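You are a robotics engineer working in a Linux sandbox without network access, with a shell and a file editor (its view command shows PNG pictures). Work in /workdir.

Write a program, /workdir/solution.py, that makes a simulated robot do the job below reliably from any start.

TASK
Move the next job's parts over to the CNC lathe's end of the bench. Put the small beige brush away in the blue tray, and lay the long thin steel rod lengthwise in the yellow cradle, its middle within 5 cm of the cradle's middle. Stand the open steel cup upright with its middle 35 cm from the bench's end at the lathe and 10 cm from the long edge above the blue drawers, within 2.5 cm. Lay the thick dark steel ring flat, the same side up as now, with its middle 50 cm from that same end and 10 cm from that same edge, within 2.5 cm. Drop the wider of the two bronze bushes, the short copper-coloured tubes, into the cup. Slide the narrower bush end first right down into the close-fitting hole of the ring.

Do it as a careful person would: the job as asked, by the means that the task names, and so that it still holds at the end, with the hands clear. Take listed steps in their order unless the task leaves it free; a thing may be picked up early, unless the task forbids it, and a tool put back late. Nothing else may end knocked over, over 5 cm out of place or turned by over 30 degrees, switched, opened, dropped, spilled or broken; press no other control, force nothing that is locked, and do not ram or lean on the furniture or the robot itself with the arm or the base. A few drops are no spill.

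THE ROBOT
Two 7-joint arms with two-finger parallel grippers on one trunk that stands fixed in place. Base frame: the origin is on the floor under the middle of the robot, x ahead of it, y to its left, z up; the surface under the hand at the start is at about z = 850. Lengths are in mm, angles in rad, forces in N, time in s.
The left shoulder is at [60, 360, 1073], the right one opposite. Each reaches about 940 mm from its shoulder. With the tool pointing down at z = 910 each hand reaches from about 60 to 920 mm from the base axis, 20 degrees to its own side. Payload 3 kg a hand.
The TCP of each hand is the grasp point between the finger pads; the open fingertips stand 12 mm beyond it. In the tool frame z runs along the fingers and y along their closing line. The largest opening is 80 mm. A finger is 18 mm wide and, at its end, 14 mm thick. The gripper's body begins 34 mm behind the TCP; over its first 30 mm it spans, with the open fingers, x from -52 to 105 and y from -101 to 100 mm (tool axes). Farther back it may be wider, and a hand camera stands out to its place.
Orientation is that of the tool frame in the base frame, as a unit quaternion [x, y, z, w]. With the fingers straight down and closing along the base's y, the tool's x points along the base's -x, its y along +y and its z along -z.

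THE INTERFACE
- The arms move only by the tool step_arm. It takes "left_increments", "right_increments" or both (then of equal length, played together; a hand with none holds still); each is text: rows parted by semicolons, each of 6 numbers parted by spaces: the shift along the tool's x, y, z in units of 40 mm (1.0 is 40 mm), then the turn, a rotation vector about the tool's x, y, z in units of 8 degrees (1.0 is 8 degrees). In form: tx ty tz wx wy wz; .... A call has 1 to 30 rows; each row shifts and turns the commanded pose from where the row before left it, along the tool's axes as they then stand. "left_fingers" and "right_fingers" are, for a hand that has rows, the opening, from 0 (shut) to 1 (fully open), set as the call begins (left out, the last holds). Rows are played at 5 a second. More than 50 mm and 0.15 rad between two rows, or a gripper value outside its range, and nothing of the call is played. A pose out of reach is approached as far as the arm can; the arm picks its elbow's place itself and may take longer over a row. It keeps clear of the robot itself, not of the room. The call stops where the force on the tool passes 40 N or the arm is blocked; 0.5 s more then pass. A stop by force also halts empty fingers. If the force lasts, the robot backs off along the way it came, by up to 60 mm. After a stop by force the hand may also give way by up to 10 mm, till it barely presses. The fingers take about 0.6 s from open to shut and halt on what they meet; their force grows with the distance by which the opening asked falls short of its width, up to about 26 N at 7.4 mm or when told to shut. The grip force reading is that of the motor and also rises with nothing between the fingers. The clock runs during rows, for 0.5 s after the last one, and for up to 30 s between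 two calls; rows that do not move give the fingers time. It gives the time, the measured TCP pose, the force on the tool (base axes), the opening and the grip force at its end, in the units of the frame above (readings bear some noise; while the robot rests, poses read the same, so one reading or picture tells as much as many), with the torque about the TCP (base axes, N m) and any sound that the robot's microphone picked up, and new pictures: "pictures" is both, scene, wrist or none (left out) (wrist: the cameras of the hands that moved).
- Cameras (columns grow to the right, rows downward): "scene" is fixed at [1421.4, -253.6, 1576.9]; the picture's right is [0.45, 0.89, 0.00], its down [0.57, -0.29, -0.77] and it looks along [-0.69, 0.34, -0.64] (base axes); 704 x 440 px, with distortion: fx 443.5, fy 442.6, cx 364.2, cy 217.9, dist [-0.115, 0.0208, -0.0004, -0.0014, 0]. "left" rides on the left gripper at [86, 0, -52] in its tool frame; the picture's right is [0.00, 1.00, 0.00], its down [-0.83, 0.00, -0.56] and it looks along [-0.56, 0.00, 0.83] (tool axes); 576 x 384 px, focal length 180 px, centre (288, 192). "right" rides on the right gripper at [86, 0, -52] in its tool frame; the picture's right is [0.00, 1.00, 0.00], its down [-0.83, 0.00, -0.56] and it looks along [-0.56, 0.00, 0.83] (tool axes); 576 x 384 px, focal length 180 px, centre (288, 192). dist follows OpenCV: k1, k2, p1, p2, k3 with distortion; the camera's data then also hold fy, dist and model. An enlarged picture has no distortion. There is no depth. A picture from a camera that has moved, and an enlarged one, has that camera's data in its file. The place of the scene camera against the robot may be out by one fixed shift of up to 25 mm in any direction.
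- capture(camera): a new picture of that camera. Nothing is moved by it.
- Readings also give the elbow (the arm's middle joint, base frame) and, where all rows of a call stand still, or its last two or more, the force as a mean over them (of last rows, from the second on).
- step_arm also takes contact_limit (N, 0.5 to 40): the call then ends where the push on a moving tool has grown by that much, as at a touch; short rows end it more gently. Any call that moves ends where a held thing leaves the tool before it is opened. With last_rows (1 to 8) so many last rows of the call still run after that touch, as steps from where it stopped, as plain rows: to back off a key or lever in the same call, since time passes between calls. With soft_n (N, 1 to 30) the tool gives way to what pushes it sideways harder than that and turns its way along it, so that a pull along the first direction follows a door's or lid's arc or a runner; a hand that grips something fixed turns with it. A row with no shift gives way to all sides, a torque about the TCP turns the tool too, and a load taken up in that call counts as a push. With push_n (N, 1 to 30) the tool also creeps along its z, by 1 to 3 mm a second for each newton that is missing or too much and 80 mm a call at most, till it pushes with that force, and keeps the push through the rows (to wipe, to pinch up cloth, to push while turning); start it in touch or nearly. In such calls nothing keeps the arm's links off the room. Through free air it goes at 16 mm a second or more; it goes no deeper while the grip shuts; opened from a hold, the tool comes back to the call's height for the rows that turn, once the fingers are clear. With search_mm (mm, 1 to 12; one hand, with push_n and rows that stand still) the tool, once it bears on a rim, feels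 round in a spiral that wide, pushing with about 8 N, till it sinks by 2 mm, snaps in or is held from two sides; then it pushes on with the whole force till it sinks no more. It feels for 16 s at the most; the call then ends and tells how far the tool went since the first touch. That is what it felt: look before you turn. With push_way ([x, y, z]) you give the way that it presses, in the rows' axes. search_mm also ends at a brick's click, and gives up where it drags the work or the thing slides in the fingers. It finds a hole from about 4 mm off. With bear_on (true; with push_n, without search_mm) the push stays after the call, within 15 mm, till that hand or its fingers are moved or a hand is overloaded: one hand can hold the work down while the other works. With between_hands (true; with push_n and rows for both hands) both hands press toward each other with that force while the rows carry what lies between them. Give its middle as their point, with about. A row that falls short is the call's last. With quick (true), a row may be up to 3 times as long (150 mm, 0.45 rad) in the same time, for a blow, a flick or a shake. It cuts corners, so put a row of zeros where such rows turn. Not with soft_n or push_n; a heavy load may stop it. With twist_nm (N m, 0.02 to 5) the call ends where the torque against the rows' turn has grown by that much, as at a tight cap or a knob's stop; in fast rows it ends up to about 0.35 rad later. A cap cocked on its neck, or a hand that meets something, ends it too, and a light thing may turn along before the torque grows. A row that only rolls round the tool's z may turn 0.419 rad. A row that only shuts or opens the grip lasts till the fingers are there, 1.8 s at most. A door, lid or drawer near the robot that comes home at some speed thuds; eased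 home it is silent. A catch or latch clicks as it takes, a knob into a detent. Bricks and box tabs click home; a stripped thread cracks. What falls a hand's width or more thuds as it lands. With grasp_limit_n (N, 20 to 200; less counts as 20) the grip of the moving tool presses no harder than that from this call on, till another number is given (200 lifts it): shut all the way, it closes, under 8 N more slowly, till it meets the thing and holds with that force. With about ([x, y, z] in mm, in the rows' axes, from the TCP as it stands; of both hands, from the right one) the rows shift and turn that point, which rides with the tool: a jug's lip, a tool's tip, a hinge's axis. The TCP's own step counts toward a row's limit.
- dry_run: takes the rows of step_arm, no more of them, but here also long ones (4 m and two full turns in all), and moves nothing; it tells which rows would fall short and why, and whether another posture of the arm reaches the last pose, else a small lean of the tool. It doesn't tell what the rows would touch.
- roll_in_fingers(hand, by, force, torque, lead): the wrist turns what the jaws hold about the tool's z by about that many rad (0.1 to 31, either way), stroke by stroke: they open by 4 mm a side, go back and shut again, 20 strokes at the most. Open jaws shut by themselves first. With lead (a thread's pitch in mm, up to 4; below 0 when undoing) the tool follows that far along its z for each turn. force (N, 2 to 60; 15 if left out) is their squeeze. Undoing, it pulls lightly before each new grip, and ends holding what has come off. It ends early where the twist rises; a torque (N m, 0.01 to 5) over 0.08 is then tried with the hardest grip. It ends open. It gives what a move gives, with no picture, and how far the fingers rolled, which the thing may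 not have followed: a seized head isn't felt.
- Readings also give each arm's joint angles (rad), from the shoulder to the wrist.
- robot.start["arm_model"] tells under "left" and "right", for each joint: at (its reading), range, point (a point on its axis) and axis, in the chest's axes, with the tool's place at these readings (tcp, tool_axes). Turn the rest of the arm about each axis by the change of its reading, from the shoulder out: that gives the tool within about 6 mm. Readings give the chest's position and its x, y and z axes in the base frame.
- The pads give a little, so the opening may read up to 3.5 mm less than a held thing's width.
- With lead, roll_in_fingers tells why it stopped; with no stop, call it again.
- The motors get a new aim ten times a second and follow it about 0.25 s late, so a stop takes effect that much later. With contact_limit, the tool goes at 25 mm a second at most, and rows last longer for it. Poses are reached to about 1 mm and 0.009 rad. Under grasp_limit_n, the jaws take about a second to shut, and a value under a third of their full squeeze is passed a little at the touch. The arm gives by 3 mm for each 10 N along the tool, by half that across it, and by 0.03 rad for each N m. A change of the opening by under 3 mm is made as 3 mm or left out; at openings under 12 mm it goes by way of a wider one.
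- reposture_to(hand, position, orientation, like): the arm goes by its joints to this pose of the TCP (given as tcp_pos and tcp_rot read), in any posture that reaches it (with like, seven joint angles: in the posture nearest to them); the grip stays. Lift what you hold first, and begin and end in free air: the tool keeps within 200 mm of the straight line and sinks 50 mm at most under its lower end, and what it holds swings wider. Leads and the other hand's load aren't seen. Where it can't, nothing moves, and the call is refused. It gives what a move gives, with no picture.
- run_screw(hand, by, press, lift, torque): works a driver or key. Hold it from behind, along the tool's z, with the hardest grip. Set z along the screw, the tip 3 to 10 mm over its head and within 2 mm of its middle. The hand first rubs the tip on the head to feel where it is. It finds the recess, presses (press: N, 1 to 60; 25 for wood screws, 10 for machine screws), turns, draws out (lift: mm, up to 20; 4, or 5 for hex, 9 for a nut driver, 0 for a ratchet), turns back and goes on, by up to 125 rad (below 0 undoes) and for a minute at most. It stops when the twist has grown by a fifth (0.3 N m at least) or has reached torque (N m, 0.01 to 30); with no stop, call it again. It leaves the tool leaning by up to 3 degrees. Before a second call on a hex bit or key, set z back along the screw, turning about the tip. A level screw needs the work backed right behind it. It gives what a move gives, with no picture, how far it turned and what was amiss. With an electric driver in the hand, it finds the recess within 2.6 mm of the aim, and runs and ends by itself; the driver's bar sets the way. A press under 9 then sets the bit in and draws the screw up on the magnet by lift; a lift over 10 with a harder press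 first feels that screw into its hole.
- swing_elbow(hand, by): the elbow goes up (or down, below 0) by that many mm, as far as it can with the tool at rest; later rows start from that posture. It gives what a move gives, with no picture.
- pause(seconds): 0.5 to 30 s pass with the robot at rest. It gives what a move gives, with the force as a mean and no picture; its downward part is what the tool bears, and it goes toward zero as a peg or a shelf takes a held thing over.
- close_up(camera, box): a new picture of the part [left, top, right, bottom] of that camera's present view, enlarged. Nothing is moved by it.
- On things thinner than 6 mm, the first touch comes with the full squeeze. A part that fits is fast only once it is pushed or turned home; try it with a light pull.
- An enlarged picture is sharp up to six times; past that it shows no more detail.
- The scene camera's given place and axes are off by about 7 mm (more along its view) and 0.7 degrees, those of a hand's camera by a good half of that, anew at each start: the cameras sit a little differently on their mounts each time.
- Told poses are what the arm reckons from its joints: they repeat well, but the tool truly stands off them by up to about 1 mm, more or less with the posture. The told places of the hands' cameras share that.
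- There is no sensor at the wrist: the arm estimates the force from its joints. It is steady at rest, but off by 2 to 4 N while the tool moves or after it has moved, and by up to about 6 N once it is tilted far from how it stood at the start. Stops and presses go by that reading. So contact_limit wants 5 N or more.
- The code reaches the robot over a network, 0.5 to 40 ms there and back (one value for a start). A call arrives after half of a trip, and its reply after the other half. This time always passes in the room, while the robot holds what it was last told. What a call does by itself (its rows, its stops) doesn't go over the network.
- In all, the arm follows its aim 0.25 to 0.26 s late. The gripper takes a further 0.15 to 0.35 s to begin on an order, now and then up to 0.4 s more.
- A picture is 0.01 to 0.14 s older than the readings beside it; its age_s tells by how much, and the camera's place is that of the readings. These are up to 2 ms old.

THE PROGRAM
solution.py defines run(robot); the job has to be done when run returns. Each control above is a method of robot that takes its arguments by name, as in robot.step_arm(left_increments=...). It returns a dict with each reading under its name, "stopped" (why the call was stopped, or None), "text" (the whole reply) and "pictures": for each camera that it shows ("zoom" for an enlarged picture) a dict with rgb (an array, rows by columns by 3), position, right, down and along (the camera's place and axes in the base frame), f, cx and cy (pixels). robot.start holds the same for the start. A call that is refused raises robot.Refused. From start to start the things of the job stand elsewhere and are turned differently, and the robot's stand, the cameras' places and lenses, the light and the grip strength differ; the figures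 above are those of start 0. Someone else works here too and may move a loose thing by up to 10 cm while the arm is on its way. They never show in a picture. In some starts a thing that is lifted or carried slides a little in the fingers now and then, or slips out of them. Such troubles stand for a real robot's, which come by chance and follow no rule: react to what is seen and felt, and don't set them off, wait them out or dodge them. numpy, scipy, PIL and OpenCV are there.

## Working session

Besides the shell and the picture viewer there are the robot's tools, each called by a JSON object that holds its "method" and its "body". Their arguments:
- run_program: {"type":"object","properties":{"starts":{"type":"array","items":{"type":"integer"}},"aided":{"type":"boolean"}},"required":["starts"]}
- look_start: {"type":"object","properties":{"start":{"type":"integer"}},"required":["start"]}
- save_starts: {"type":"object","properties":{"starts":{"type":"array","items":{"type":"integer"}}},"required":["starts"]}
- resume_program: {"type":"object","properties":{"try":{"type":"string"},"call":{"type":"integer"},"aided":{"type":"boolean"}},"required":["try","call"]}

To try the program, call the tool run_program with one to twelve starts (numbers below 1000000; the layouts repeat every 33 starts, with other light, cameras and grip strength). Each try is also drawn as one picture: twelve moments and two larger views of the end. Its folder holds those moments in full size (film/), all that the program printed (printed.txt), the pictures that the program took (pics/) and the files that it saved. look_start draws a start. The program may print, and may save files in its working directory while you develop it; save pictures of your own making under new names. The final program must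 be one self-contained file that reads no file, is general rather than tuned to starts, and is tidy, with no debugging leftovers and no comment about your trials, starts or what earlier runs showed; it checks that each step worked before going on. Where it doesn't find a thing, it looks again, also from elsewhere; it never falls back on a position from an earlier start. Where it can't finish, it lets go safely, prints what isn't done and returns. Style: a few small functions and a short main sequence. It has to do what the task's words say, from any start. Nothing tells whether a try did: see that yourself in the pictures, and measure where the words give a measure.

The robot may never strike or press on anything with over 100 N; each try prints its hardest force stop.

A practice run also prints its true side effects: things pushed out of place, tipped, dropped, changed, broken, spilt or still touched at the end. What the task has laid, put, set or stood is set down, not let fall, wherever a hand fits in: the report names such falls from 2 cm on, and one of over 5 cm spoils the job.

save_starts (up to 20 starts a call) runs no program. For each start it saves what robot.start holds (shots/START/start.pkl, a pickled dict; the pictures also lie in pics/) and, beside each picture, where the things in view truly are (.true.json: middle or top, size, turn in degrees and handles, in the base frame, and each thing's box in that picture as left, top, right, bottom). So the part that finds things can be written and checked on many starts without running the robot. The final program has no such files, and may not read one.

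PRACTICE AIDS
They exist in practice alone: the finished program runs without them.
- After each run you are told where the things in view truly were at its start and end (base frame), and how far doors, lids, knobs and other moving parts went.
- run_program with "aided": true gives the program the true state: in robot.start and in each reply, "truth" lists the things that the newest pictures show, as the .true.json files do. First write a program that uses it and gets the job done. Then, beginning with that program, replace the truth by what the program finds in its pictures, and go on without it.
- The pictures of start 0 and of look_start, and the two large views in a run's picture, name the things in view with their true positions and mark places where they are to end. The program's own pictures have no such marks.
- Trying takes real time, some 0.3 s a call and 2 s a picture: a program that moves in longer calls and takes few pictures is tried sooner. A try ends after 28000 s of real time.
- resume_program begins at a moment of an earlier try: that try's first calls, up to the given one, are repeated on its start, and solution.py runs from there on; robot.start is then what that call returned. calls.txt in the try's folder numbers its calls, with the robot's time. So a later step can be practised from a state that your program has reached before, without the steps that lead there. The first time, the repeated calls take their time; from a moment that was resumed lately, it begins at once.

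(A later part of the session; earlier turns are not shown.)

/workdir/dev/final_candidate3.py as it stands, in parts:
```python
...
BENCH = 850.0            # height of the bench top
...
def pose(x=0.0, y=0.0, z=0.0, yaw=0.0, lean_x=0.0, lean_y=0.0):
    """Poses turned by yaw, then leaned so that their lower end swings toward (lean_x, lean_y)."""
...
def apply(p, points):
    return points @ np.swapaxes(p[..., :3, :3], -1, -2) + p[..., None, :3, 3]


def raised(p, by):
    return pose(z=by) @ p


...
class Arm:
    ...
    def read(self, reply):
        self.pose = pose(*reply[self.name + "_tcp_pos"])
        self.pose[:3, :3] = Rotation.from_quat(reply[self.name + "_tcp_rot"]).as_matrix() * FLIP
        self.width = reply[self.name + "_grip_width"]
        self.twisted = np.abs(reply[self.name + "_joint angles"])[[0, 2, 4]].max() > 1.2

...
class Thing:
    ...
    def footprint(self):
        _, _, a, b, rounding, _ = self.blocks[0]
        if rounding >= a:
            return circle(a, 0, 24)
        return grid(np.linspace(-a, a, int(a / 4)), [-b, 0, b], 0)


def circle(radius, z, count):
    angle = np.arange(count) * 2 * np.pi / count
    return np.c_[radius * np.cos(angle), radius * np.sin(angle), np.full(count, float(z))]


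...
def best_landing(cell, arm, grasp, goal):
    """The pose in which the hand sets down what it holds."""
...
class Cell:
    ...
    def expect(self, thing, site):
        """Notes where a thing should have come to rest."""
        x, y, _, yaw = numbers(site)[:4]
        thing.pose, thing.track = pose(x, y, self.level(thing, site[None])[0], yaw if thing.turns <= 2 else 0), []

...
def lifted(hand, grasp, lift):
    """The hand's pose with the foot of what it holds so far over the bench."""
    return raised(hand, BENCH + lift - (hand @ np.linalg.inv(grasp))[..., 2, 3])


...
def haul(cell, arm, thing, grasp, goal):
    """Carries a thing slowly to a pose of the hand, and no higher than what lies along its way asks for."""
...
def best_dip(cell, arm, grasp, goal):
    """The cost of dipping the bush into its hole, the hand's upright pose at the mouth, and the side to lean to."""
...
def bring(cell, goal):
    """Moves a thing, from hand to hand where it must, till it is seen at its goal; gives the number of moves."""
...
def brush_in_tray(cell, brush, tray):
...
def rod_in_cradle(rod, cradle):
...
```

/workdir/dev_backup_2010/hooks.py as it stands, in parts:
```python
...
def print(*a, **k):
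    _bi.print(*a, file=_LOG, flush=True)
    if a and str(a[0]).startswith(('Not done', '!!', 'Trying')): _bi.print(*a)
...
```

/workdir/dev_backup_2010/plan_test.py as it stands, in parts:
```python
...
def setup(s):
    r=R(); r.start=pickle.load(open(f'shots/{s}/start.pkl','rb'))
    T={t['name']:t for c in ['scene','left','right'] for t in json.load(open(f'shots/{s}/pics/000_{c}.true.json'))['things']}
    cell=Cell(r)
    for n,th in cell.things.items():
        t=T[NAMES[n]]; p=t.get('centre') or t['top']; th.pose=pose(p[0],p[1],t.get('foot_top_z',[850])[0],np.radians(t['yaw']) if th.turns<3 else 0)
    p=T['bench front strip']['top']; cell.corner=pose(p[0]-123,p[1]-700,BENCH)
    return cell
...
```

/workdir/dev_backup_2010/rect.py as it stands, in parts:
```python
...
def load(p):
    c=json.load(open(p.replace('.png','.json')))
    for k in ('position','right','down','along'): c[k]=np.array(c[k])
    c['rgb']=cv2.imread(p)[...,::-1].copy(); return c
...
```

View /workdir/dev/m1.png

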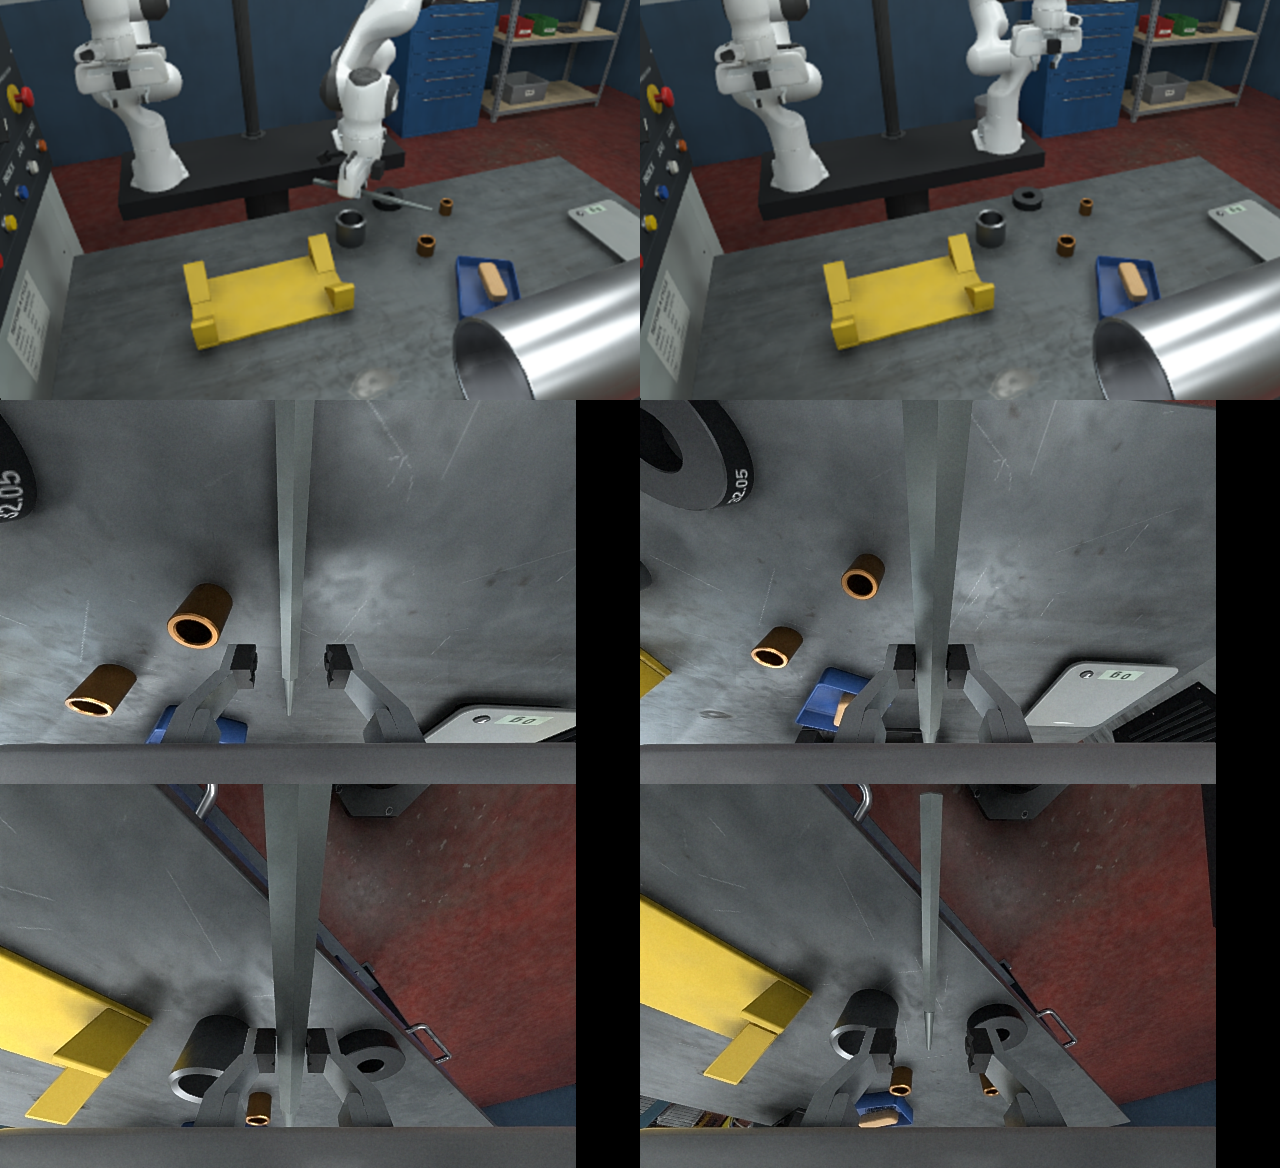

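```bash
cd /workdir; python3 -c "
from PIL import Image
p=[Image.open('runs/050_start59/pics/%s.png'%n).convert('RGB') for n in ('116_right','118_right','126_right','131_left')]
out=Image.new('RGB',(1152,768))
for i,im in enumerate(p): out.paste(im,((i%2)*576,(i//2)*384))
out.save('dev/m1.png')
"; for n in 116_right 118_right 126_right 131_left; do python3 -c "
import json;d=json.load(open('runs/050_start59/pics/${n}.json'));print('$n',d.get('position'),d.get('along'))"; done; cat dev/p3_cell.py
```

```text
116_right [490.6, -0.3, 1032.3] [0.3943, 0.3965, -0.8291]
118_right [488.6, -2.5, 961.2] [0.3962, 0.4034, -0.8248]
126_right [488.9, -2.4, 1033.2] [0.3941, 0.3969, -0.829]
131_left [494.0, 119.6, 1060.9] [0.4968, -0.2698, -0.8249]


# ---------------------------------------------------------------- the cell

class Cell:
    """The two arms, and what their cameras have shown of the bench."""
    HOSTS = {"wide bush": "cup", "narrow bush": "ring"}
    LOOKOUTS = {"left": [(630, 420, 1090, 0), (640, 150, 1000, 1.1), (630, 150, 1090, -0.3), (640, 150, 1000, -1.7)],
                "right": [(640, 0, 1000, 1.9), (630, -20, 1090, 0.3), (640, 0, 1000, -1.1)],
                "corner": [(-300, 1070, 0), (-290, 1080, 0.1), (-310, 1030, -0.5), (-280, 1110, -0.2)]}

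    def __init__(self, robot):
        self.robot, self.rng = robot, np.random.default_rng(0)
        self.arms = self.left, self.right = Arm(robot, "left"), Arm(robot, "right")
        self.things = {thing.name: thing for thing in make_things()}
        self.looks = make_looks()
        self.corner = None      # of the bench at the lathe: x runs from the long edge, y from the end
        self.tracks = []

    def others(self, thing):
        return [other for other in self.things.values() if other.name != thing.name and other.pose is not None]

    def go(self, arm, goal, **options):
        """Takes an empty hand to a pose, with the other arm out of the way."""
        for other in self.arms:
            if other.twisted or other is not arm and apart(other.pose, other.rest) > 20:
                other.park()
        return arm.travel(goal, **options)

    def view(self, arm):
        picture = self.robot.capture(camera=arm.name)["pictures"][arm.name]
        return View(picture, arm.pose, arm.width, arm.camera_error, arm.tints)

    def level(self, thing, sites):
        """The height of what would bear a thing at each site."""
        level = np.full(len(sites), BENCH)
        for other in self.others(thing):
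            if other.name in ("cradle", "tray"):
                local = apply(np.linalg.inv(other.pose), sites[:, :3, 3])
                level[(np.abs(local[:, :2]) < other.blocks[0][2:4]).all(1)] += other.floor
        return level

    def possible(self, thing, sites):
        """Which sites lie on the bench, at the right height, and near where the thing was."""
        good = (np.abs(sites[:, :2, 3] - self.corner[:2, 3] - [260, 770]) < [270, 620]).all(1)
        good &= np.abs(sites[:, 2, 3] - self.level(thing, sites)) < 1
        return good if thing.lost else good & (apart(sites, thing.pose) < 170)

    def expect(self, thing, site):
        """Notes where a thing should have come to rest."""
        x, y, _, yaw = numbers(site)[:4]
        thing.pose, thing.track = pose(x, y, self.level(thing, site[None])[0], yaw if thing.turns <= 2 else 0), []

    def fit_near(self, view, thing):
        """The pose near a thing's last one that fits the picture best, and its score."""
        looks = replace(self.looks[thing.stance()], enough=0.36 if thing.name == "cradle" else 0.6)
        if thing.pose is None or view.score(looks, thing.pose[None])[1][0] < 0.7 * looks.enough:
            return None, 0
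        site, score = view.settle(looks, thing.pose[None], self.rng, 15, pull=0.002)
        return (site, score) if score > 0.4 and apart(site, thing.pose) < 25 else (None, 0)

    def fit_anywhere(self, view, thing):
        """The same for all poses that the thing may have come to."""
        looks = self.looks[thing.stance()]
        sites = view.guesses(looks, BENCH + np.array([0, 0, 4, 10]), 30000, self.rng)
        sites = sites[self.possible(thing, sites)]
        if not len(sites):
            return None, 0
        site, score = view.settle(looks, sites[np.argsort(-view.score(looks, sites, 3)[0])[:200]], self.rng)
        if thing.name == "rod":
            site, score = view.settle(looks, site @ poses(np.arange(-120, 121, 3), 0, 0, [0, np.pi]), self.rng, 15)
        return (site, score) if self.possible(thing, site[None])[0] else (None, 0)

    def fit_hosted(self, view, bush, host):
        """The same for a bush that is in the cup, or in or on the ring, where its top shows best."""
        play, face = np.arange(-7, 7.1, 0.7), np.arange(-36, 36.1, 1.2)
        local = poses(play, play, host.floor) if host.floor else poses([-1, 0, 1], [-1, 0, 1], np.arange(-3, 28, 0.5))
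        if not host.floor and not bush.settled:
            local = np.r_[local, poses(face, face, host.top()[0, 2])]
        sites = pose(*host.pose[:3, 3]) @ local
        looks = self.looks[bush.name]
        scores = view.score(replace(looks, edges=looks.edges[:2]), sites)[0]
        return sites[scores.argmax()], scores.max()

    def locate(self, view, thing):
        """The pose in which the picture shows a thing, with its score; that is 0 if it doesn't show."""
        found = [self.fit_near(view, thing)]
        if found[-1][1] < 0.62:
            site, score = self.fit_anywhere(view, thing)
            found += [(site, score)] if score > max(0.48, found[-1][1] + 0.05) else []
        host = self.things.get(self.HOSTS.get(thing.name))
        if host and host.pose is not None:
            site, score = self.fit_hosted(view, thing, host)
            if score > 0.4 and (score > found[-1][1] or apart(found[-1][0], host.pose) < 40):
                found += [(site, score)]
        site, score = found[-1]
        sight = view.range * (0.55 if thing.tipped else 1)
        return (site, score) if score and view.distance(site) < sight else (None, 0)

    def locate_tipped(self, view, brush, site, score):
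        """The same for a brush that may have tipped over; notes it if another way up fits clearly better."""
        for quarters in range(3):
            found = self.locate(view, replace(brush, tipped=quarters, pose=None))
            if found[1] > max(0.62, score + 0.05):
                (site, score), brush.tipped = found, quarters
        return site, score

    def look(self, arm, expected=None, held=None, grasp=None):
        """Takes a picture and notes where it shows things; an expected thing that doesn't show is lost."""
        view = self.view(arm)
        if held:
            view.hide(arm.pose @ np.linalg.inv(grasp), held.box())
        if expected:
            expected.lost = True
        seen = []
        for thing in self.things.values():
            site, score = (None, 0) if thing is held else self.locate(view, thing)
            if thing is expected and thing.name == "brush":
                site, score = self.locate_tipped(view, thing, site, score)
            if score and not self.mistaken(view, thing, site, score) and not self.known_better(view, thing, site):
                self.note(arm, view, thing, site, score)
                seen.append(thing)
        self.calibrate()
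        for thing in seen:
            thing.pose = pose(*view.shift(arm.camera_error, apply(thing.pose, thing.top()))) @ thing.pose

    def mistaken(self, view, thing, site, score):
        """Whether the other bush fits better in the place of this one."""
        if thing.name not in self.HOSTS or thing.pose is not None and apart(site, thing.pose) <= 15:
            return False
        other, = set(self.HOSTS) - {thing.name}
        return view.settle(self.looks[other], site[None], self.rng, 8)[1] > score

    def known_better(self, view, thing, site):
        """Whether a long thing has been seen at about this site from nearer by."""
        distance = view.distance(site)
        return (thing.turns <= 2 and not thing.lost and distance > 1.3 * thing.seen_from
                and apart(site, thing.pose) < distance / 7)

    def note(self, arm, view, thing, site, score):
        """Keeps a sighting; those of round things also serve to calibrate the cameras."""
        if thing.pose is None or apart(site, thing.pose) > 20:
            thing.track = []
        if thing.turns > 2:
            site = pose(*site[:3, 3])
        elif thing.turns == 2 and thing.tipped != 1 and thing.pose is not None and site[:2, 0] @ thing.pose[:2, 0] < 0:
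            site = site @ pose(yaw=np.pi)
        thing.pose, thing.lost, thing.seen_from = site, False, view.distance(site)
        if thing.turns > 2 and score > 0.5 and site[2, 3] == BENCH:
            if not thing.track:
                self.tracks.append(thing.track)
            top = apply(site, thing.top())
            ray = apply(np.linalg.inv(view.camera), top)[0]
            doubt = 0.4 + 0.003 * (ray @ ray) / (view.camera[2, 3] - top[0, 2])
            thing.track.append((self.arms.index(arm), view.told, ray, top[0, 2], doubt))

    def calibrate(self):
        """Finds the cameras' errors with which all sightings of each round thing agree best."""
        tracks = [[np.array(part) for part in zip(*track)] for track in self.tracks if len(track) > 1]
        scale = np.array([2.2, 2.2, 5, 0.004, 0.004, 0.004])

        def misfits(errors):
            mounts = np.array([mount(error * scale) for error in errors.reshape(2, 6)])
            out = [errors]
            for arm, told, ray, z, doubt in tracks:
                camera = told @ mounts[arm]
                ray = np.einsum("nij,nj->ni", camera[:, :3, :3], ray)
                place = camera[:, :2, 3] + ray[:, :2] * ((z - camera[:, 2, 3]) / ray[:, 2])[:, None]
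                out.append(((place - np.average(place, 0, doubt ** -2)) / doubt[:, None]).ravel())
            return np.concatenate(out)
        errors = least_squares(misfits, np.ravel([arm.camera_error / scale for arm in self.arms]), loss="soft_l1").x
        self.left.camera_error, self.right.camera_error = errors.reshape(2, 6) * scale

    def find_corner(self):
        """Finds the corner, in the end from just inside the long edge, where the bench's front does not show."""
        corners = poses(np.arange(440, 680, 3), np.arange(-760, -440, 5), BENCH)
        edge = 525 if self.corner is None else self.corner[0, 3]
        for lookout in self.LOOKOUTS["corner"] * 2:
            self.go(self.right, pose(edge + 115, *lookout))
            view = self.view(self.right)
            site, score = view.settle(self.looks["corner"], corners, self.rng, 10)
            if score > 0.55 and 12 < view.camera[0, 3] - site[0, 3] < 60:
                return site
            edge = site[0, 3] if score > 0.55 else edge
        raise Trouble("the bench's end was not found")

    def survey(self):
        """Looks at the bench from several heights and sides. A hand that starts beside the lathe first leaves it."""
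        if self.right.pose[1, 3] < -350:
            self.right.move(pose(y=-330 - self.right.pose[1, 3]) @ self.right.pose)
        self.corner = self.find_corner()
        for arm in self.arms:
            for lookout in self.LOOKOUTS[arm.name]:
                self.go(arm, pose(*lookout), opening=80)
                self.look(arm)
        self.corner = self.find_corner()
        for thing in self.things.values():
            with suppress(Trouble):
                self.find(thing)

    def find(self, thing):
        """Looks for a lost thing: where it last was, then all along the bench."""
        places = [(x, y, 1050, turn) for turn in (0, 1.2) for y in (-250, 0, 200, 400, 600) for x in (620, 780)]
        if thing.pose is not None:
            places[:0] = [(*thing.pose[:2, 3], z, turn) for z, turn in ((1010, 0), (1040, 1.4), (1000, -1.2))]
        for x, y, z, turn in places:
            if not thing.lost:
                return
            arm = min(self.arms, key=lambda arm: np.hypot(*(arm.shoulder[:2] - [x, y])))
            way = np.array([x, max(y, self.corner[1, 3] + 280)]) - arm.shoulder[:2]
            x, y = arm.shoulder[:2] + way * min(1, 700 / np.hypot(*way))
            self.go(arm, pose(x, y, z, np.arctan2(way[1], way[0]) - arm.side * turn), opening=80)
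            self.look(arm, thing)
        if thing.lost:
            raise Trouble(f"the {thing.name} was not found")
```

View /workdir/dev/m1.png

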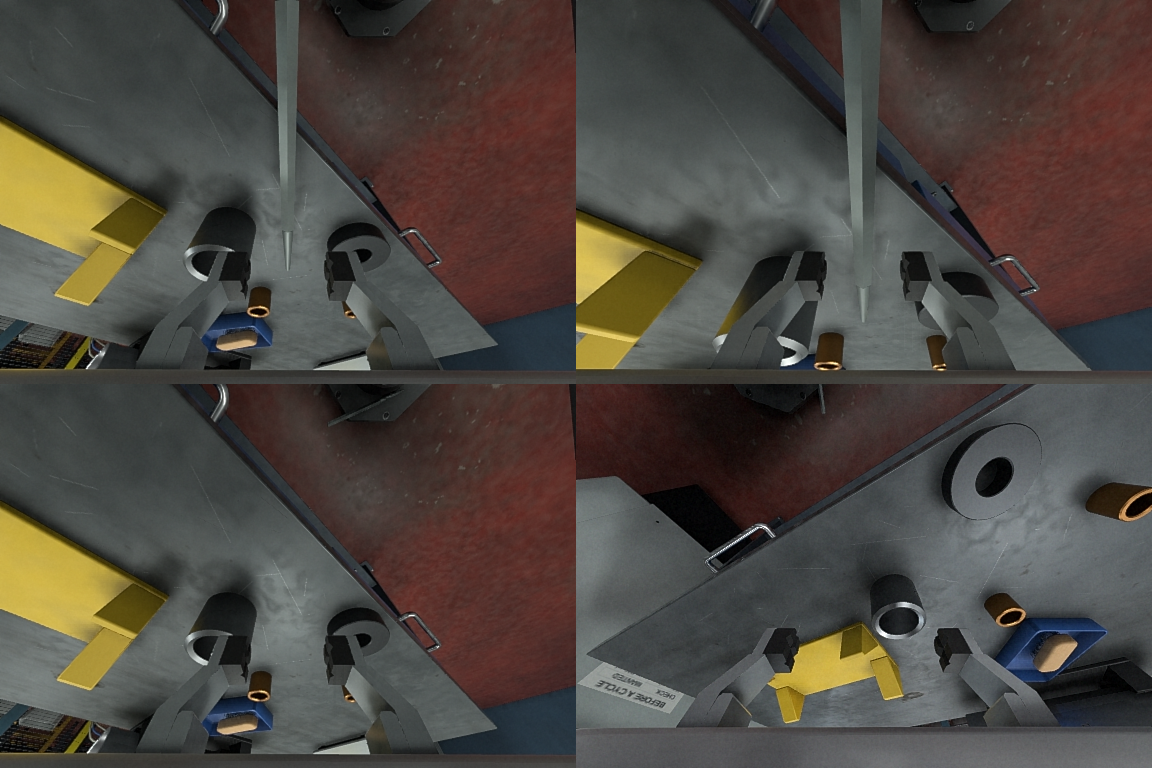

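```bash
cd /workdir; cat dev/plan_test.py; echo ------; cat dev/fuzz_plan.py; echo ------; cat dev/route_test.py; echo -----; cat dev/lib.py; echo ----; cat dev/hooks.py; nproc
```

```text
import pickle,json,sys,time,numpy as np
np.set_printoptions(suppress=True, linewidth=200)
exec(''.join(open('dev/'+f).read() for f in ['p1_core.py','p2_things.py','p3_sight.py','p3_cell.py','p4_job.py']))
NAMES = {"cradle": "yellow cradle", "tray": "bush tray", "brush": "small hand brush", "rod": "long drift", "cup": "steel housing",
         "ring": "ring gauge", "wide bush": "large bronze bush", "narrow bush": "small bronze bush"}
class R: pass
def shift(cell, arm, grasp, hand, goal):
    thing=goal.thing; arm.pose=hand
    land=best_landing(cell,arm,grasp,goal); extra=''
    if goal.deliver is slide_in:
        cost,land,side=best_dip(cell,arm,grasp,goal); extra=' dip %.1f'%cost
    cl=[clearance(apply(h[None],hand_points(thing.opening,thing.width)),cell.others(thing),(h@np.linalg.inv(grasp))[2,3])[0] for h in (hand,land)]
    out.append('%s %s l%d c%d/%d r%d/%d'%(thing.name[:3],arm.name[0],np.degrees(np.linalg.norm(numbers(land)[4:])),*cl,arm.spare_reach(hand),arm.spare_reach(land))+extra)
    cell.expect(thing,land@np.linalg.inv(grasp))
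Cell.find=lambda s,t:0
def setup(s):
    r=R(); r.start=pickle.load(open(f'shots/{s}/start.pkl','rb'))
    T={t['name']:t for c in ['scene','left','right'] for t in json.load(open(f'shots/{s}/pics/000_{c}.true.json'))['things']}
    cell=Cell(r)
    for n,th in cell.things.items():
        t=T[NAMES[n]]; p=t.get('centre') or t['top']; th.pose=pose(p[0],p[1],t.get('foot_top_z',[850])[0],np.radians(t['yaw']) if th.turns<3 else 0)
    p=T['bench front strip']['top']; cell.corner=pose(p[0]-123,p[1]-700,BENCH)
    return cell
if __name__=='__main__':
  for s in map(int,sys.argv[1:]):
    out=[]; t=time.time(); tr=work(setup(s)); print(s,'|'.join(out),tr,'%.0fs'%(time.time()-t))
------
import sys; sys.argv, S = sys.argv[:1], sys.argv[1:]
exec(open('dev/plan_test.py').read().split("if __name__")[0])
def fits(cell, th, P, least):
    x, y = P[:2, 3] - cell.corner[:2, 3]
    return 20 < x < 330 and clearance(apply(P[None], th.footprint()), cell.others(th), BENCH - 5)[0] > least and apply(P, th.footprint())[:, 0].min() > cell.corner[0, 3] - 10
for seed in range(int(S[0]), int(S[1])):
    rng = np.random.default_rng(seed); cell = setup(seed % 20); out = []
    names = ['rod', 'cup', 'ring', 'wide bush', 'narrow bush']
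    for n in rng.permutation(names):
        th = cell.things[n]
        for _ in range(50):
            a, d = rng.uniform(0, 6.3), rng.uniform(0, 100)
            P = pose(d * np.cos(a), d * np.sin(a)) @ th.pose @ pose(yaw=rng.uniform(-1, 1) if th.turns < 3 else 0)
            if fits(cell, th, P, 12): th.pose = P; break
    start = {n: numbers(t.pose)[[0, 1, 3]].round(1).tolist() for n, t in cell.things.items()}
    t = time.time(); tr = work(cell)
    print(seed, len(out), '%.0fs' % (time.time() - t), tr or '', (start, out) if tr or len(out) > 10 else '', flush=True)
------
import sys; sys.argv, S = sys.argv[:1], sys.argv[1:]
exec(open('dev/plan_test.py').read().split("if __name__")[0])
def px(p): return np.c_[(700 - p[..., 1].ravel()) * .45, (1080 - p[..., 0].ravel()) * .45].astype(np.int32)
def outline(im, th, P, col):
    for x, y, a, b, r, h in th.blocks[:1] + [k for k in th.blocks[1:] if k[5] > 40]:
        pts = circle(a, 0, 16) if r else np.array([[a, b, 0], [-a, b, 0], [-a, -b, 0], [a, -b, 0]])
        cv2.polylines(im, [px(apply(P @ pose(x, y), pts))], True, col, 1)
def shift(cell, arm, grasp, hand, goal):
    thing = goal.thing; arm.pose = hand; t = time.time()
    land = best_dip(cell, arm, grasp, goal)[1] if goal.deliver is slide_in else best_landing(cell, arm, grasp, goal)
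    arm.holds = lambda: True
    def rise(h): arm.pose = raised(arm.pose, h - arm.pose[2, 3]); return True
    def follow(path):
        st = np.linalg.inv(path[:-1]) @ path[1:]; sites = path @ np.linalg.inv(grasp); lift = sites[:, 2, 3] - BENCH
        out.append('%s %d rows %.0f/%.2f lift %d/%d %.1fs' % (thing.name[:3], len(st), np.linalg.norm(st[:, :3, 3], axis=1).max(), Rotation.from_matrix(st[:, :3, :3]).magnitude().max(), np.median(lift), lift.max(), time.time() - t))
        assert np.abs(path[-1] - land)[:2].max() < .5
        if thing.name in ('brush', 'rod'):
            for s_ in sites[::5]: outline(im, thing, s_, (0, 140, 255) if thing.name == 'brush' else (170, 220, 170))
        for p, l in zip(px(sites[:, :3, 3]), lift): cv2.circle(im, tuple(map(int, p)), 1, (0, 0, 255) if l > thing.lift + 8 else (255, 0, 0), -1)
        return True
    arm.rise, arm.follow = rise, follow
    haul(cell, arm, thing, grasp, lifted(land, grasp, 75 if goal.host else 0))
    cell.expect(thing, land @ np.linalg.inv(grasp))
ims = []
for s in map(int, S):
    out = []; cell = setup(s); im = np.full((270, 520, 3), 255, np.uint8)
    for th in cell.things.values(): outline(im, th, th.pose, (0, 0, 0))
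    cv2.line(im, *map(tuple, px(np.array([[cell.corner[0, 3], 700], [cell.corner[0, 3], -600]])).tolist()), (0, 0, 0))
    work(cell); print(s, '|'.join(out)); ims.append(im)
cv2.imwrite('/tmp/r.png', np.vstack([np.hstack(ims[i:i + 2]) for i in range(0, len(ims), 2)]))
-----
import sys; sys.path.insert(0,'/workdir/dev')
from data import *
exec(''.join(open('/workdir/dev/'+n).read() for n in ('p1_core.py','p2_things.py','p3_sight.py','p3_cell.py')))
np.set_printoptions(suppress=True, linewidth=200, precision=2)
def hand_of(m):
    a=m['cam']; r=m['read']; p=pose(*r[a+'_tcp_pos']); p[:3,:3]=Rotation.from_quat(r[a+'_tcp_rot']).as_matrix()*FLIP
    return p, r[a+'_grip_width']
def draw(im,view,looks,site,col,s=1):
    fr=np.linalg.inv(view.camera)@site; m=np.concatenate([g for _,g in looks.edges])
    P=apply(fr,m[:,:3]); w=m[:,3:6]@fr[:3,:3].T; side=m[:,6:9]@fr[:3,:3].T
    n=np.cross(w,P); n/=np.linalg.norm(n,axis=1,keepdims=True)
    px=view.pixels(P-m[:,9:10]*n)[(side*P).sum(1)<0]
    for u,v in px: cv2.circle(im,(int((u+.5)*s),int((v+.5)*s)),1,col,-1)
----

# ---- development harness
import pickle as _pk, time as _tm, builtins as _bi
_NAMES = {"yellow cradle": "cradle", "bush tray": "tray", "small hand brush": "brush", "long drift": "rod", "steel housing": "cup",
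          "ring gauge": "ring", "large bronze bush": "wide bush", "small bronze bush": "narrow bush", "bench front strip": "strip"}
_LOG = open('log.txt', 'w')
np.set_printoptions(suppress=True, linewidth=200)
def print(*a, **k):
    _bi.print(*a, file=_LOG, flush=True)
    if a and str(a[0]).startswith(('Not done', '!!', 'Trying')): _bi.print(*a)
class _Spy:
    def __init__(s, robot):
        s.r = robot; s.start = robot.start; s.Refused = robot.Refused; s.n = 0; s.meta = []; s.truth = {}; s.last = robot.start
        s.note(robot.start)
    def note(s, r):
        for t in r.get('truth', []):
            if t['name'] in _NAMES: s.truth[_NAMES[t['name']]] = {k: t[k] for k in t if k not in ('name', 'box')}
    def __getattr__(s, name):
        f = getattr(s.r, name)
        def g(**k):
            r = f(**k); s.n += 1; s.note(r)
            if 'left_tcp_pos' in r: s.last = r
            for c, p in r.get('pictures', {}).items():
                s.meta.append(dict(n=s.n, cam=k.get('camera', c), kind=c, truth=dict(s.truth), seen=[_NAMES.get(t['name']) for t in r.get('truth', [])],
                                   read={a: b for a, b in s.last.items() if a.endswith(('_pos', '_rot', '_width'))}))
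            if r.get('stopped'):
                a = 'left' if 'left_increments' in k else 'right'
                print('      [%d] stop' % s.n, r[a + '_tcp_pos'], r[a + '_ft_force'], r[a + '_grip_width'], r['stopped'][:110])
            for a in ('left', 'right'):
                j = r.get(a + '_joint angles')
                if j is not None and (a + '_increments' in k or k.get('hand') == a) and np.abs(j)[[0, 2, 4]].max() > 1.4:
                    print('      [%d] joints' % s.n, a, np.round(j, 2), np.round(r[a + '_tcp_pos']))
            if 'out of reach' in r.get('text', ''):
                print('      [%d] short' % s.n, [l[:150] for l in r['text'].split('\n') if 'out of reach' in l])
            if name == 'step_arm':
                extra = [l for l in r['text'].split('\n') if 'sound' in l or 'heard' in l or 'thud' in l]
                if extra: print('      [%d]' % s.n, extra)
            return r
        return g
def _true(n):
    t = SPY.truth.get(n)
    if t:
        p = t.get('centre') or t['top']
        return pose(p[0], p[1], t.get('foot_top_z', [850])[0], np.radians(t['yaw'])), t.get('tilt', 0), p
    return None, 0, None
_look = Cell.look
def _look2(self, arm, expected=None, held=None, grasp=None):
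    self.scores = {}
    _look(self, arm, expected, held, grasp)
    out = []
    for th in self.things.values():
        T, tilt, c = _true(th.name)
        tag = th.name[:4]
        if th is held:
            if T is not None: out.append('HELD %s tilt %s w %.1f' % ((np.linalg.inv(arm.pose) @ np.r_[c, 1] - np.linalg.inv(grasp) @ np.r_[th.top()[0] / 2, 1])[:3].round(1), tilt, arm.width))
        elif T is None:
            if th is expected: out.append('%s %s %s' % (tag.upper(), self.scores.get(th.name), numbers(th.pose)[:4].round(1)))
        elif th.pose is not None:
            e = numbers(np.linalg.inv(T) @ th.pose); bad = np.linalg.norm(e[:3]) > 12 or (th.turns < 3 and abs(wrap(e[3] * th.turns)) > .2)
            if th is expected or bad: out.append('%s %s %s%s' % (tag.upper() if th is expected else tag, self.scores.get(th.name), e[:3 if th.turns > 2 else 4].round(1), ' tilt %s' % tilt if tilt else ''))
    print('    [%d] look %s' % (SPY.n, arm.name[0]), ' | '.join(out))
Cell.look = _look2
_note = Cell.note
def _note2(self, arm, view, thing, site, score):
    self.scores[thing.name] = round(float(score), 2) + 10 * thing.tipped; _note(self, arm, view, thing, site, score)
Cell.note = _note2
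_shift, _dip = shift, dip
def shift(cell, arm, grasp, hand, goal):
    print(goal.thing.name, arm.name, 'direct' if goal.reached else 'relay', goal.deliver and goal.deliver.__name__, numbers(hand).round(2), numbers(grasp).round(2))
    _shift(cell, arm, grasp, hand, goal)
def dip(*a):
    d = _dip(*a); print('   slide depth', round(d, 1)); return d
_fc = Cell.find_corner
def _fc2(self):
    c = _fc(self); p = SPY.truth.get('strip', {}).get('top')
    print('corner', numbers(c)[[0, 1, 3]].round(3), p and (p[0] - 123, p[1] - 700)); return c
Cell.find_corner = _fc2
_run = run
def run(robot):
    global SPY
    SPY = spy = _Spy(robot)
    t0 = _tm.time(); c0 = _tm.process_time()
    try:
        _run(spy)
    finally:
        if 'truth' in robot.start:
            spy.capture(camera='scene')
            print('END', {k: (v.get('centre') or v['top'], v['yaw'], v.get('tilt')) for k, v in spy.truth.items()})
        print('real', round(_tm.time() - t0), 'cpu', round(_tm.process_time() - c0))
        _pk.dump(spy.meta, open('meta.pkl', 'wb'))
2
```

```bash
cd /workdir; cat dev/slips.py; echo -----; cat dev/x_drop2.py; echo ----; cat dev/ev.py; ls shots | tr '\n' ' '
```

```text
import sys,re; sys.path.insert(0,'dev')
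from lib import *
for d in sys.argv[1:]:
    M=pickle.load(open(d+'/meta.pkl','rb')); L=open(d+'/log.txt').read().split('\n')
    for i,l in enumerate(L):
        if 'left the tool' in l:
            n=int(re.search(r'\[(\d+)\]',l)[1]); stop=re.search(r'stop (\[.*?\])',l)[1]
            head=[x for x in L[:i] if re.match(r'\w[\w ]* (left|right) (direct|relay)',x)][-1]; name=re.match(r'(.*?) (left|right)',head)[1]
            a=[m for m in M if m['n']<n][-1]['truth'][name]; b=[m for m in M if m['n']>n][0]['truth'][name]
            print(d[-10:],name,head.split('[')[1][:22],'stop',stop,'| from',a['centre'],a['yaw'],'to',b['centre'],b['yaw'],b.get('tilt'))
-----

# ---- injected drops at the worst places (brush and rod only)
_haul, _DONE = haul, set()
_RANGE = {'brush': ('tray', 60, 135), 'rod': ('cradle', 40, 190)}
def haul(cell, arm, thing, grasp, goal):
    if thing.name not in _RANGE or thing.name in _DONE or apart(goal @ np.linalg.inv(grasp), cell.things[_RANGE[thing.name][0]].pose) > 55:
        return _haul(cell, arm, thing, grasp, goal)
    host, lo, hi = _RANGE[thing.name]
    at = np.random.default_rng(int(abs(arm.pose[0, 3]) * 1000)).uniform(lo, hi)
    follow = arm.follow
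    def f(path, **o):
        d = apart(path @ np.linalg.inv(grasp), cell.things[host].pose)
        if len(path) < 14 or d.min() > at: return follow(path, **o)
        k = max(int(np.argmax(d < at)), 1); _DONE.add(thing.name); held = arm.gripped
        follow(path[:k + 1]); print('!! drop', thing.name, round(d[k]), numbers(path[k] @ np.linalg.inv(grasp)).round(1))
        arm.play(np.zeros((4, 6)), min(80, thing.width + 8)); arm.play(np.zeros((4, 6)), 0); arm.gripped = held
        return False
    arm.follow = f
    try: return _haul(cell, arm, thing, grasp, goal)
    finally: del arm.follow
def work(cell):
    cradle, tray, brush, rod, cup, ring, wide, narrow = cell.things.values()
    troubles = []
    for goal in (brush_in_tray(cell, brush, tray), rod_in_cradle(rod, cradle)):
        try: bring(cell, goal)
        except Trouble as t: troubles.append(t)
    return troubles
----
import sys; sys.path.insert(0,'dev')
from lib import *
from multiprocessing import Pool
cv2.setNumThreads(1)
O=pickle.load(open('dev/oracle.pkl','rb')); looks=make_looks()
names=sys.argv[2].split(',') if sys.argv[2]!='all' else list(looks)
def truth(m,n):
    if n=='corner':
        p=m['truth']['strip']['top']; return pose(p[0]-123,p[1]-700,850)
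    return pose(*tpose(m,n))
def one(d):
    rng=np.random.default_rng(0); out=[]
    for k,(f,c,m) in enumerate(pictures(d)):
        if c['f']>200: continue
        v=View(c,*hand_of(m),O[d,m['cam']] if sys.argv[1]=='cal' else np.zeros(6))
        for n in names:
            l=looks[n]; T=truth(m,n); C=truth(m,'corner')
            g=v.guesses(l,T[2,3],20000,rng)
            if n=='corner': g=g[(g[:,0,0]>.98)&(np.abs(g[:,0,3]-550)<150)&(np.abs(g[:,1,3]+600)<200)]
            else: g=g[(g[:,0,3]>C[0,3])&(g[:,0,3]<C[0,3]+500)&(np.abs(g[:,1,3]-C[1,3]-700)<680)]
            share=v.score(l,T[None])[1][0]; dist=np.linalg.norm(T[:3,3]-v.camera[:3,3])
            if not len(g): out.append((n,d[-2:],k,0,share,dist,999,999,0)); continue
            g=g[np.argsort(-v.score(l,g,3)[0])[:200]]
            p,sc=v.settle(l,g,rng)
            if n=='rod': p,sc=v.settle(l,p@poses(np.arange(-120,121,4),0,0,[0,np.pi]),rng,20)
            e=numbers(np.linalg.inv(T)@p)
            t={'rod':1,'corner':1,'cradle':2,'tray':2,'brush':2}.get(n)
            out.append((n,d[-2:],k,sc,share,dist,e[0],e[1],np.degrees(wrap(e[3]*t)/t) if t else 0))
    return out
R=sum(Pool(2).map(one,sorted(glob.glob('runs/008_start*'))),[])
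pickle.dump(R,open('/tmp/ev.pkl','wb'))
for n in names:
    r=[x for x in R if x[0]==n]; a=np.array([x[3:] for x in r])
    ok=(np.abs(a[:,3])<(25 if n=='rod' else 12))&(np.abs(a[:,4])<12)&(np.abs(a[:,5])<10); vis=(a[:,1]>.75)&(a[:,2]<450)
    print('==',n,'visible',vis.sum(),'found',(ok&vis).sum(),'score pct',np.percentile(a[ok&vis,0],[0,3,10,50]),'rms',np.sqrt((a[ok&vis,3:]**2).mean(0)))
    for i in [i for i in np.argsort(-a[:,0]) if not ok[i]][:5]: print('   wrong',r[i][1:3],a[i].round(2))
    for i in [i for i in np.argsort(a[:,0]) if vis[i] and (not ok[i] or a[i,0]<.45)][:4]: print('   weak ',r[i][1:3],a[i].round(2))
0 1 10 11 12 13 14 15 16 17 18 19 2 3 4 5 6 7 8 9 
```

{"method": "save_starts", "body": {"starts": [20,21,22,23,24,25,26,27,28,29,30,31,32]}}

```text
shots/20: start.pkl, pics/000_scene.true.json, pics/000_right.true.json, pics/000_left.true.json
shots/21: start.pkl, pics/000_scene.true.json, pics/000_right.true.json, pics/000_left.true.json
shots/22: start.pkl, pics/000_scene.true.json, pics/000_right.true.json, pics/000_left.true.json
shots/23: start.pkl, pics/000_scene.true.json, pics/000_right.true.json, pics/000_left.true.json
shots/24: start.pkl, pics/000_scene.true.json, pics/000_right.true.json, pics/000_left.true.json
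shots/25: start.pkl, pics/000_scene.true.json, pics/000_right.true.json, pics/000_left.true.json
shots/26: start.pkl, pics/000_scene.true.json, pics/000_right.true.json, pics/000_left.true.json
shots/27: start.pkl, pics/000_scene.true.json, pics/000_right.true.json, pics/000_left.true.json
shots/28: start.pkl, pics/000_scene.true.json, pics/000_right.true.json, pics/000_left.true.json
shots/29: start.pkl, pics/000_scene.true.json, pics/000_right.true.json, pics/000_left.true.json
shots/30: start.pkl, pics/000_scene.true.json, pics/000_right.true.json, pics/000_left.true.json
shots/31: start.pkl, pics/000_scene.true.json, pics/000_right.true.json, pics/000_left.true.json
shots/32: start.pkl, pics/000_scene.true.json, pics/000_right.true.json, pics/000_left.true.json
```

```bash
cd /workdir; cat > dev/edge_test.py <<'EOF'
import sys; sys.argv, S = sys.argv[:1], sys.argv[1:]
exec(open('dev/plan_test.py').read().split("if __name__")[0])
def px(p): return np.c_[(700 - p[..., 1].ravel()) * .3, (1080 - p[..., 0].ravel()) * .3].astype(np.int32)
def outline(im, th, P, col):
    for x, y, a, b, r, h in th.blocks[:1] + [k for k in th.blocks[1:] if k[5] > 40]:
        pts = circle(a, 0, 16) if r else np.array([[a, b, 0], [-a, b, 0], [-a, -b, 0], [a, -b, 0]])
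        cv2.polylines(im, [px(apply(P @ pose(x, y), pts))], True, col, 1)
    if th.name == 'rod': cv2.circle(im, tuple(map(int, px(apply(P, np.array([[-150., 0, 0]])))[0])), 2, col, -1)
def shift(cell, arm, grasp, hand, goal):
    thing = goal.thing; arm.pose = hand; t = time.time()
    land = best_dip(cell, arm, grasp, goal)[1] if goal.deliver is slide_in else best_landing(cell, arm, grasp, goal)
    arm.holds = lambda: True
    def rise(h): arm.pose = raised(arm.pose, h - arm.pose[2, 3]); return True
    def follow(path):
        sites = path @ np.linalg.inv(grasp); lift = sites[:, 2, 3] - BENCH
        e = apply(sites, thing.footprint())[..., 0].min(1) - cell.corner[0, 3]
        s = '%s %s%s e%d/%d/%d' % (thing.name[:3], arm.name[0], '' if goal.reached else '~', e[0], e.min(), e[-1])
        if thing.name == 'rod':
            c = apply(sites, np.array([[-28., 0, 0]]))[:, 0, 0] - cell.corner[0, 3]
            s += ' com%d/%d/%d lift%d n%d' % (c[0], c.min(), c[-1], lift.max(), len(path))
            for s_ in sites[::5]: outline(im, thing, s_, (170, 220, 170))
            outline(im, thing, sites[-1], (0, 0, 255))
        if thing.name in ('rod', 'brush'): out.append(s)
        return True
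    arm.rise, arm.follow = rise, follow
    haul(cell, arm, thing, grasp, lifted(land, grasp, 75 if goal.host else 0))
    cell.expect(thing, land @ np.linalg.inv(grasp))
ims = []
for s in map(int, S[1:]):
    out = []; cell = setup(s); im = np.full((210, 340, 3), 255, np.uint8)
    for th in cell.things.values(): outline(im, th, th.pose, (0, 0, 0))
    cv2.line(im, *map(tuple, px(np.array([[cell.corner[0, 3], 700], [cell.corner[0, 3], -600]])).tolist()), (0, 0, 0))
    cv2.putText(im, str(s), (3, 15), 0, .5, (0, 0, 0))
    cradle, tray, brush, rod, cup, ring, wide, narrow = cell.things.values(); tr = []
    for g in (brush_in_tray(cell, brush, tray), rod_in_cradle(rod, cradle)):
        try: bring(cell, g)
        except Trouble as t: tr.append(t)
    print(s, ' | '.join(out), tr or '', flush=True); ims.append(im)
while len(ims) % 4: ims.append(ims[0] * 0)
cv2.imwrite(S[0], np.vstack([np.hstack(ims[i:i + 4]) for i in range(0, len(ims), 4)]))
EOF
export OMP_NUM_THREADS=1 OPENBLAS_NUM_THREADS=1
time (python3 dev/edge_test.py /tmp/a.png $(seq 0 15) > /tmp/a.txt 2>&1 & python3 dev/edge_test.py /tmp/b.png $(seq 16 32) > /tmp/b.txt 2>&1; wait); cat /tmp/a.txt /tmp/b.txt
```

```text
0 bru r~ e220/0/0 | bru l e0/0/315 | rod l~ e74/-62/-62 com196/69/69 lift107 n103 | rod r e-62/-62/260 com69/69/269 lift114 n47 
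1 bru r e220/217/256 | rod l~ e75/75/102 com172/145/157 lift72 n38 | rod r e102/102/259 com157/157/268 lift88 n52 
2 bru r~ e220/20/20 | bru l e20/20/367 | rod l~ e-61/-61/-32 com116/54/64 lift77 n68 | rod r e-32/-32/258 com64/64/267 lift107 n54 
3 bru r~ e220/10/10 | bru l e10/10/334 | rod l~ e173/-62/-62 com218/69/69 lift61 n46 | rod r e-62/-62/260 com69/69/269 lift115 n67 
4 bru r~ e220/-2/0 | bru l e0/0/258 | rod l~ e-51/-84/-84 com57/25/25 lift75 n25 | rod r e-84/-84/258 com25/25/267 lift90 n79 
5 bru r~ e220/39/39 | bru l e39/39/285 | rod l~ e97/-44/-44 com218/65/65 lift77 n68 | rod r e-44/-44/258 com65/65/268 lift88 n74 
6 bru l e220/97/316 | rod l~ e61/-62/-62 com166/30/30 lift67 n57 | rod r e-62/-62/258 com30/30/268 lift90 n103 
7 bru r~ e220/119/119 | bru l e119/119/349 | rod r e18/18/258 com33/33/268 lift90 n72 
8 bru r~ e220/77/131 | bru l e132/125/355 | rod r e-26/-26/258 com48/48/267 lift90 n72 
9 bru r~ e220/3/3 | bru l e3/3/382 | rod l~ e-10/-62/-62 com83/30/30 lift80 n58 | rod r e-62/-62/258 com30/30/268 lift90 n76 
10 bru r~ e220/103/103 | bru l e103/103/351 | rod l~ e54/35/35 com216/185/194 lift50 n55 | rod r e35/35/258 com194/168/268 lift91 n64 
11 bru r~ e220/37/39 | bru l e39/39/358 | rod l~ e36/-17/-17 com214/157/157 lift59 n69 | rod r e-17/-20/258 com157/122/267 lift107 n63 
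12 bru r~ e220/0/0 | bru l e0/0/279 | rod l~ e118/-42/-42 com217/50/50 lift50 n50 | rod r e-42/-42/258 com50/50/268 lift90 n68 
13 bru r~ e220/39/111 | bru l e112/112/309 | rod l~ e52/-62/-62 com102/30/30 lift45 n46 | rod r e-62/-62/258 com30/30/268 lift90 n65 
14 bru r~ e220/0/0 | bru l e0/0/320 | rod l~ e-34/-62/-62 com72/30/30 lift79 n63 | rod r e-62/-62/258 com30/30/268 lift102 n61 
15 bru r~ e220/50/50 | bru l e50/50/285 | rod l~ e174/-22/-22 com183/109/109 lift68 n37 | rod r e-22/-22/258 com109/109/268 lift88 n73 
16 bru r~ e220/23/23 | bru l e23/23/372 | rod r e-24/-24/258 com25/25/268 lift88 n88 
17 bru r~ e220/37/111 | bru l e112/23/290 | rod l~ e-38/-62/-62 com73/30/30 lift49 n42 | rod r e-62/-62/258 com30/30/268 lift90 n79 
18 bru r~ e220/3/3 | bru l e3/3/295 | rod l~ e146/-24/-24 com160/85/85 lift55 n32 | rod r e-24/-24/260 com85/85/269 lift116 n52 
19 bru r~ e220/41/122 | bru l e122/122/288 | rod l~ e44/-84/-84 com164/25/25 lift105 n54 | rod r e-84/-84/260 com25/25/269 lift116 n93 
Traceback (most recent call last):
  File "/workdir/dev/edge_test.py", line 30, in <module>
    out = []; cell = setup(s); im = np.full((210, 340, 3), 255, np.uint8)
                     ~~~~~^^^
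  File "<string>", line 21, in setup
KeyError: 'yellow cradle'
real	0m44.489s
user	0m54.759s
sys	0m0.808s
```

```bash
cd /workdir; for s in $(seq 20 32); do python3 -c "
import json
T={t['name'] for c in ['scene','left','right'] for t in json.load(open(f'shots/$s/pics/000_{c}.true.json')).get('things',[])}
print($s,[n for n in ['yellow cradle','bush tray','small hand brush','long drift','steel housing','ring gauge','large bronze bush','small bronze bush','bench front strip'] if n not in T], len(T))"; done; head -c 600 shots/20/pics/000_scene.true.json
```

```text
20 ['yellow cradle'] 10
21 [] 11
22 [] 12
23 [] 12
24 [] 16
25 [] 16
26 [] 11
27 [] 16
28 [] 16
29 ['yellow cradle'] 16
30 [] 16
31 [] 11
32 ['yellow cradle'] 10
{"time_s": 0.0, "things": [{"name": "small hand brush", "centre": [790.0, -250.0, 877.0], "size": [95.0, 36.0, 34.0], "yaw": 0.0, "tilt": 0, "foot_top_z": [860.0, 894.0], "box": [244, 197, 284, 228]}, {"name": "bush tray", "top": [853.0, 41.0, 854.0], "size": [164.0, 114.0], "yaw": -115.0}, {"name": "long drift", "centre": [705.0, 221.0, 858.0], "size": [300.0, 18.0, 16.0], "yaw": -90.0, "tilt": 0, "foot_top_z": [850.0, 866.0], "box": [386, 287, 508, 400]}, {"name": "yellow cradle seat", "top": [790.0, -250.0, 877.0], "size": [430.0, 200.0], "yaw": -90.0}, {"name": "steel housing", "centre": [
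```

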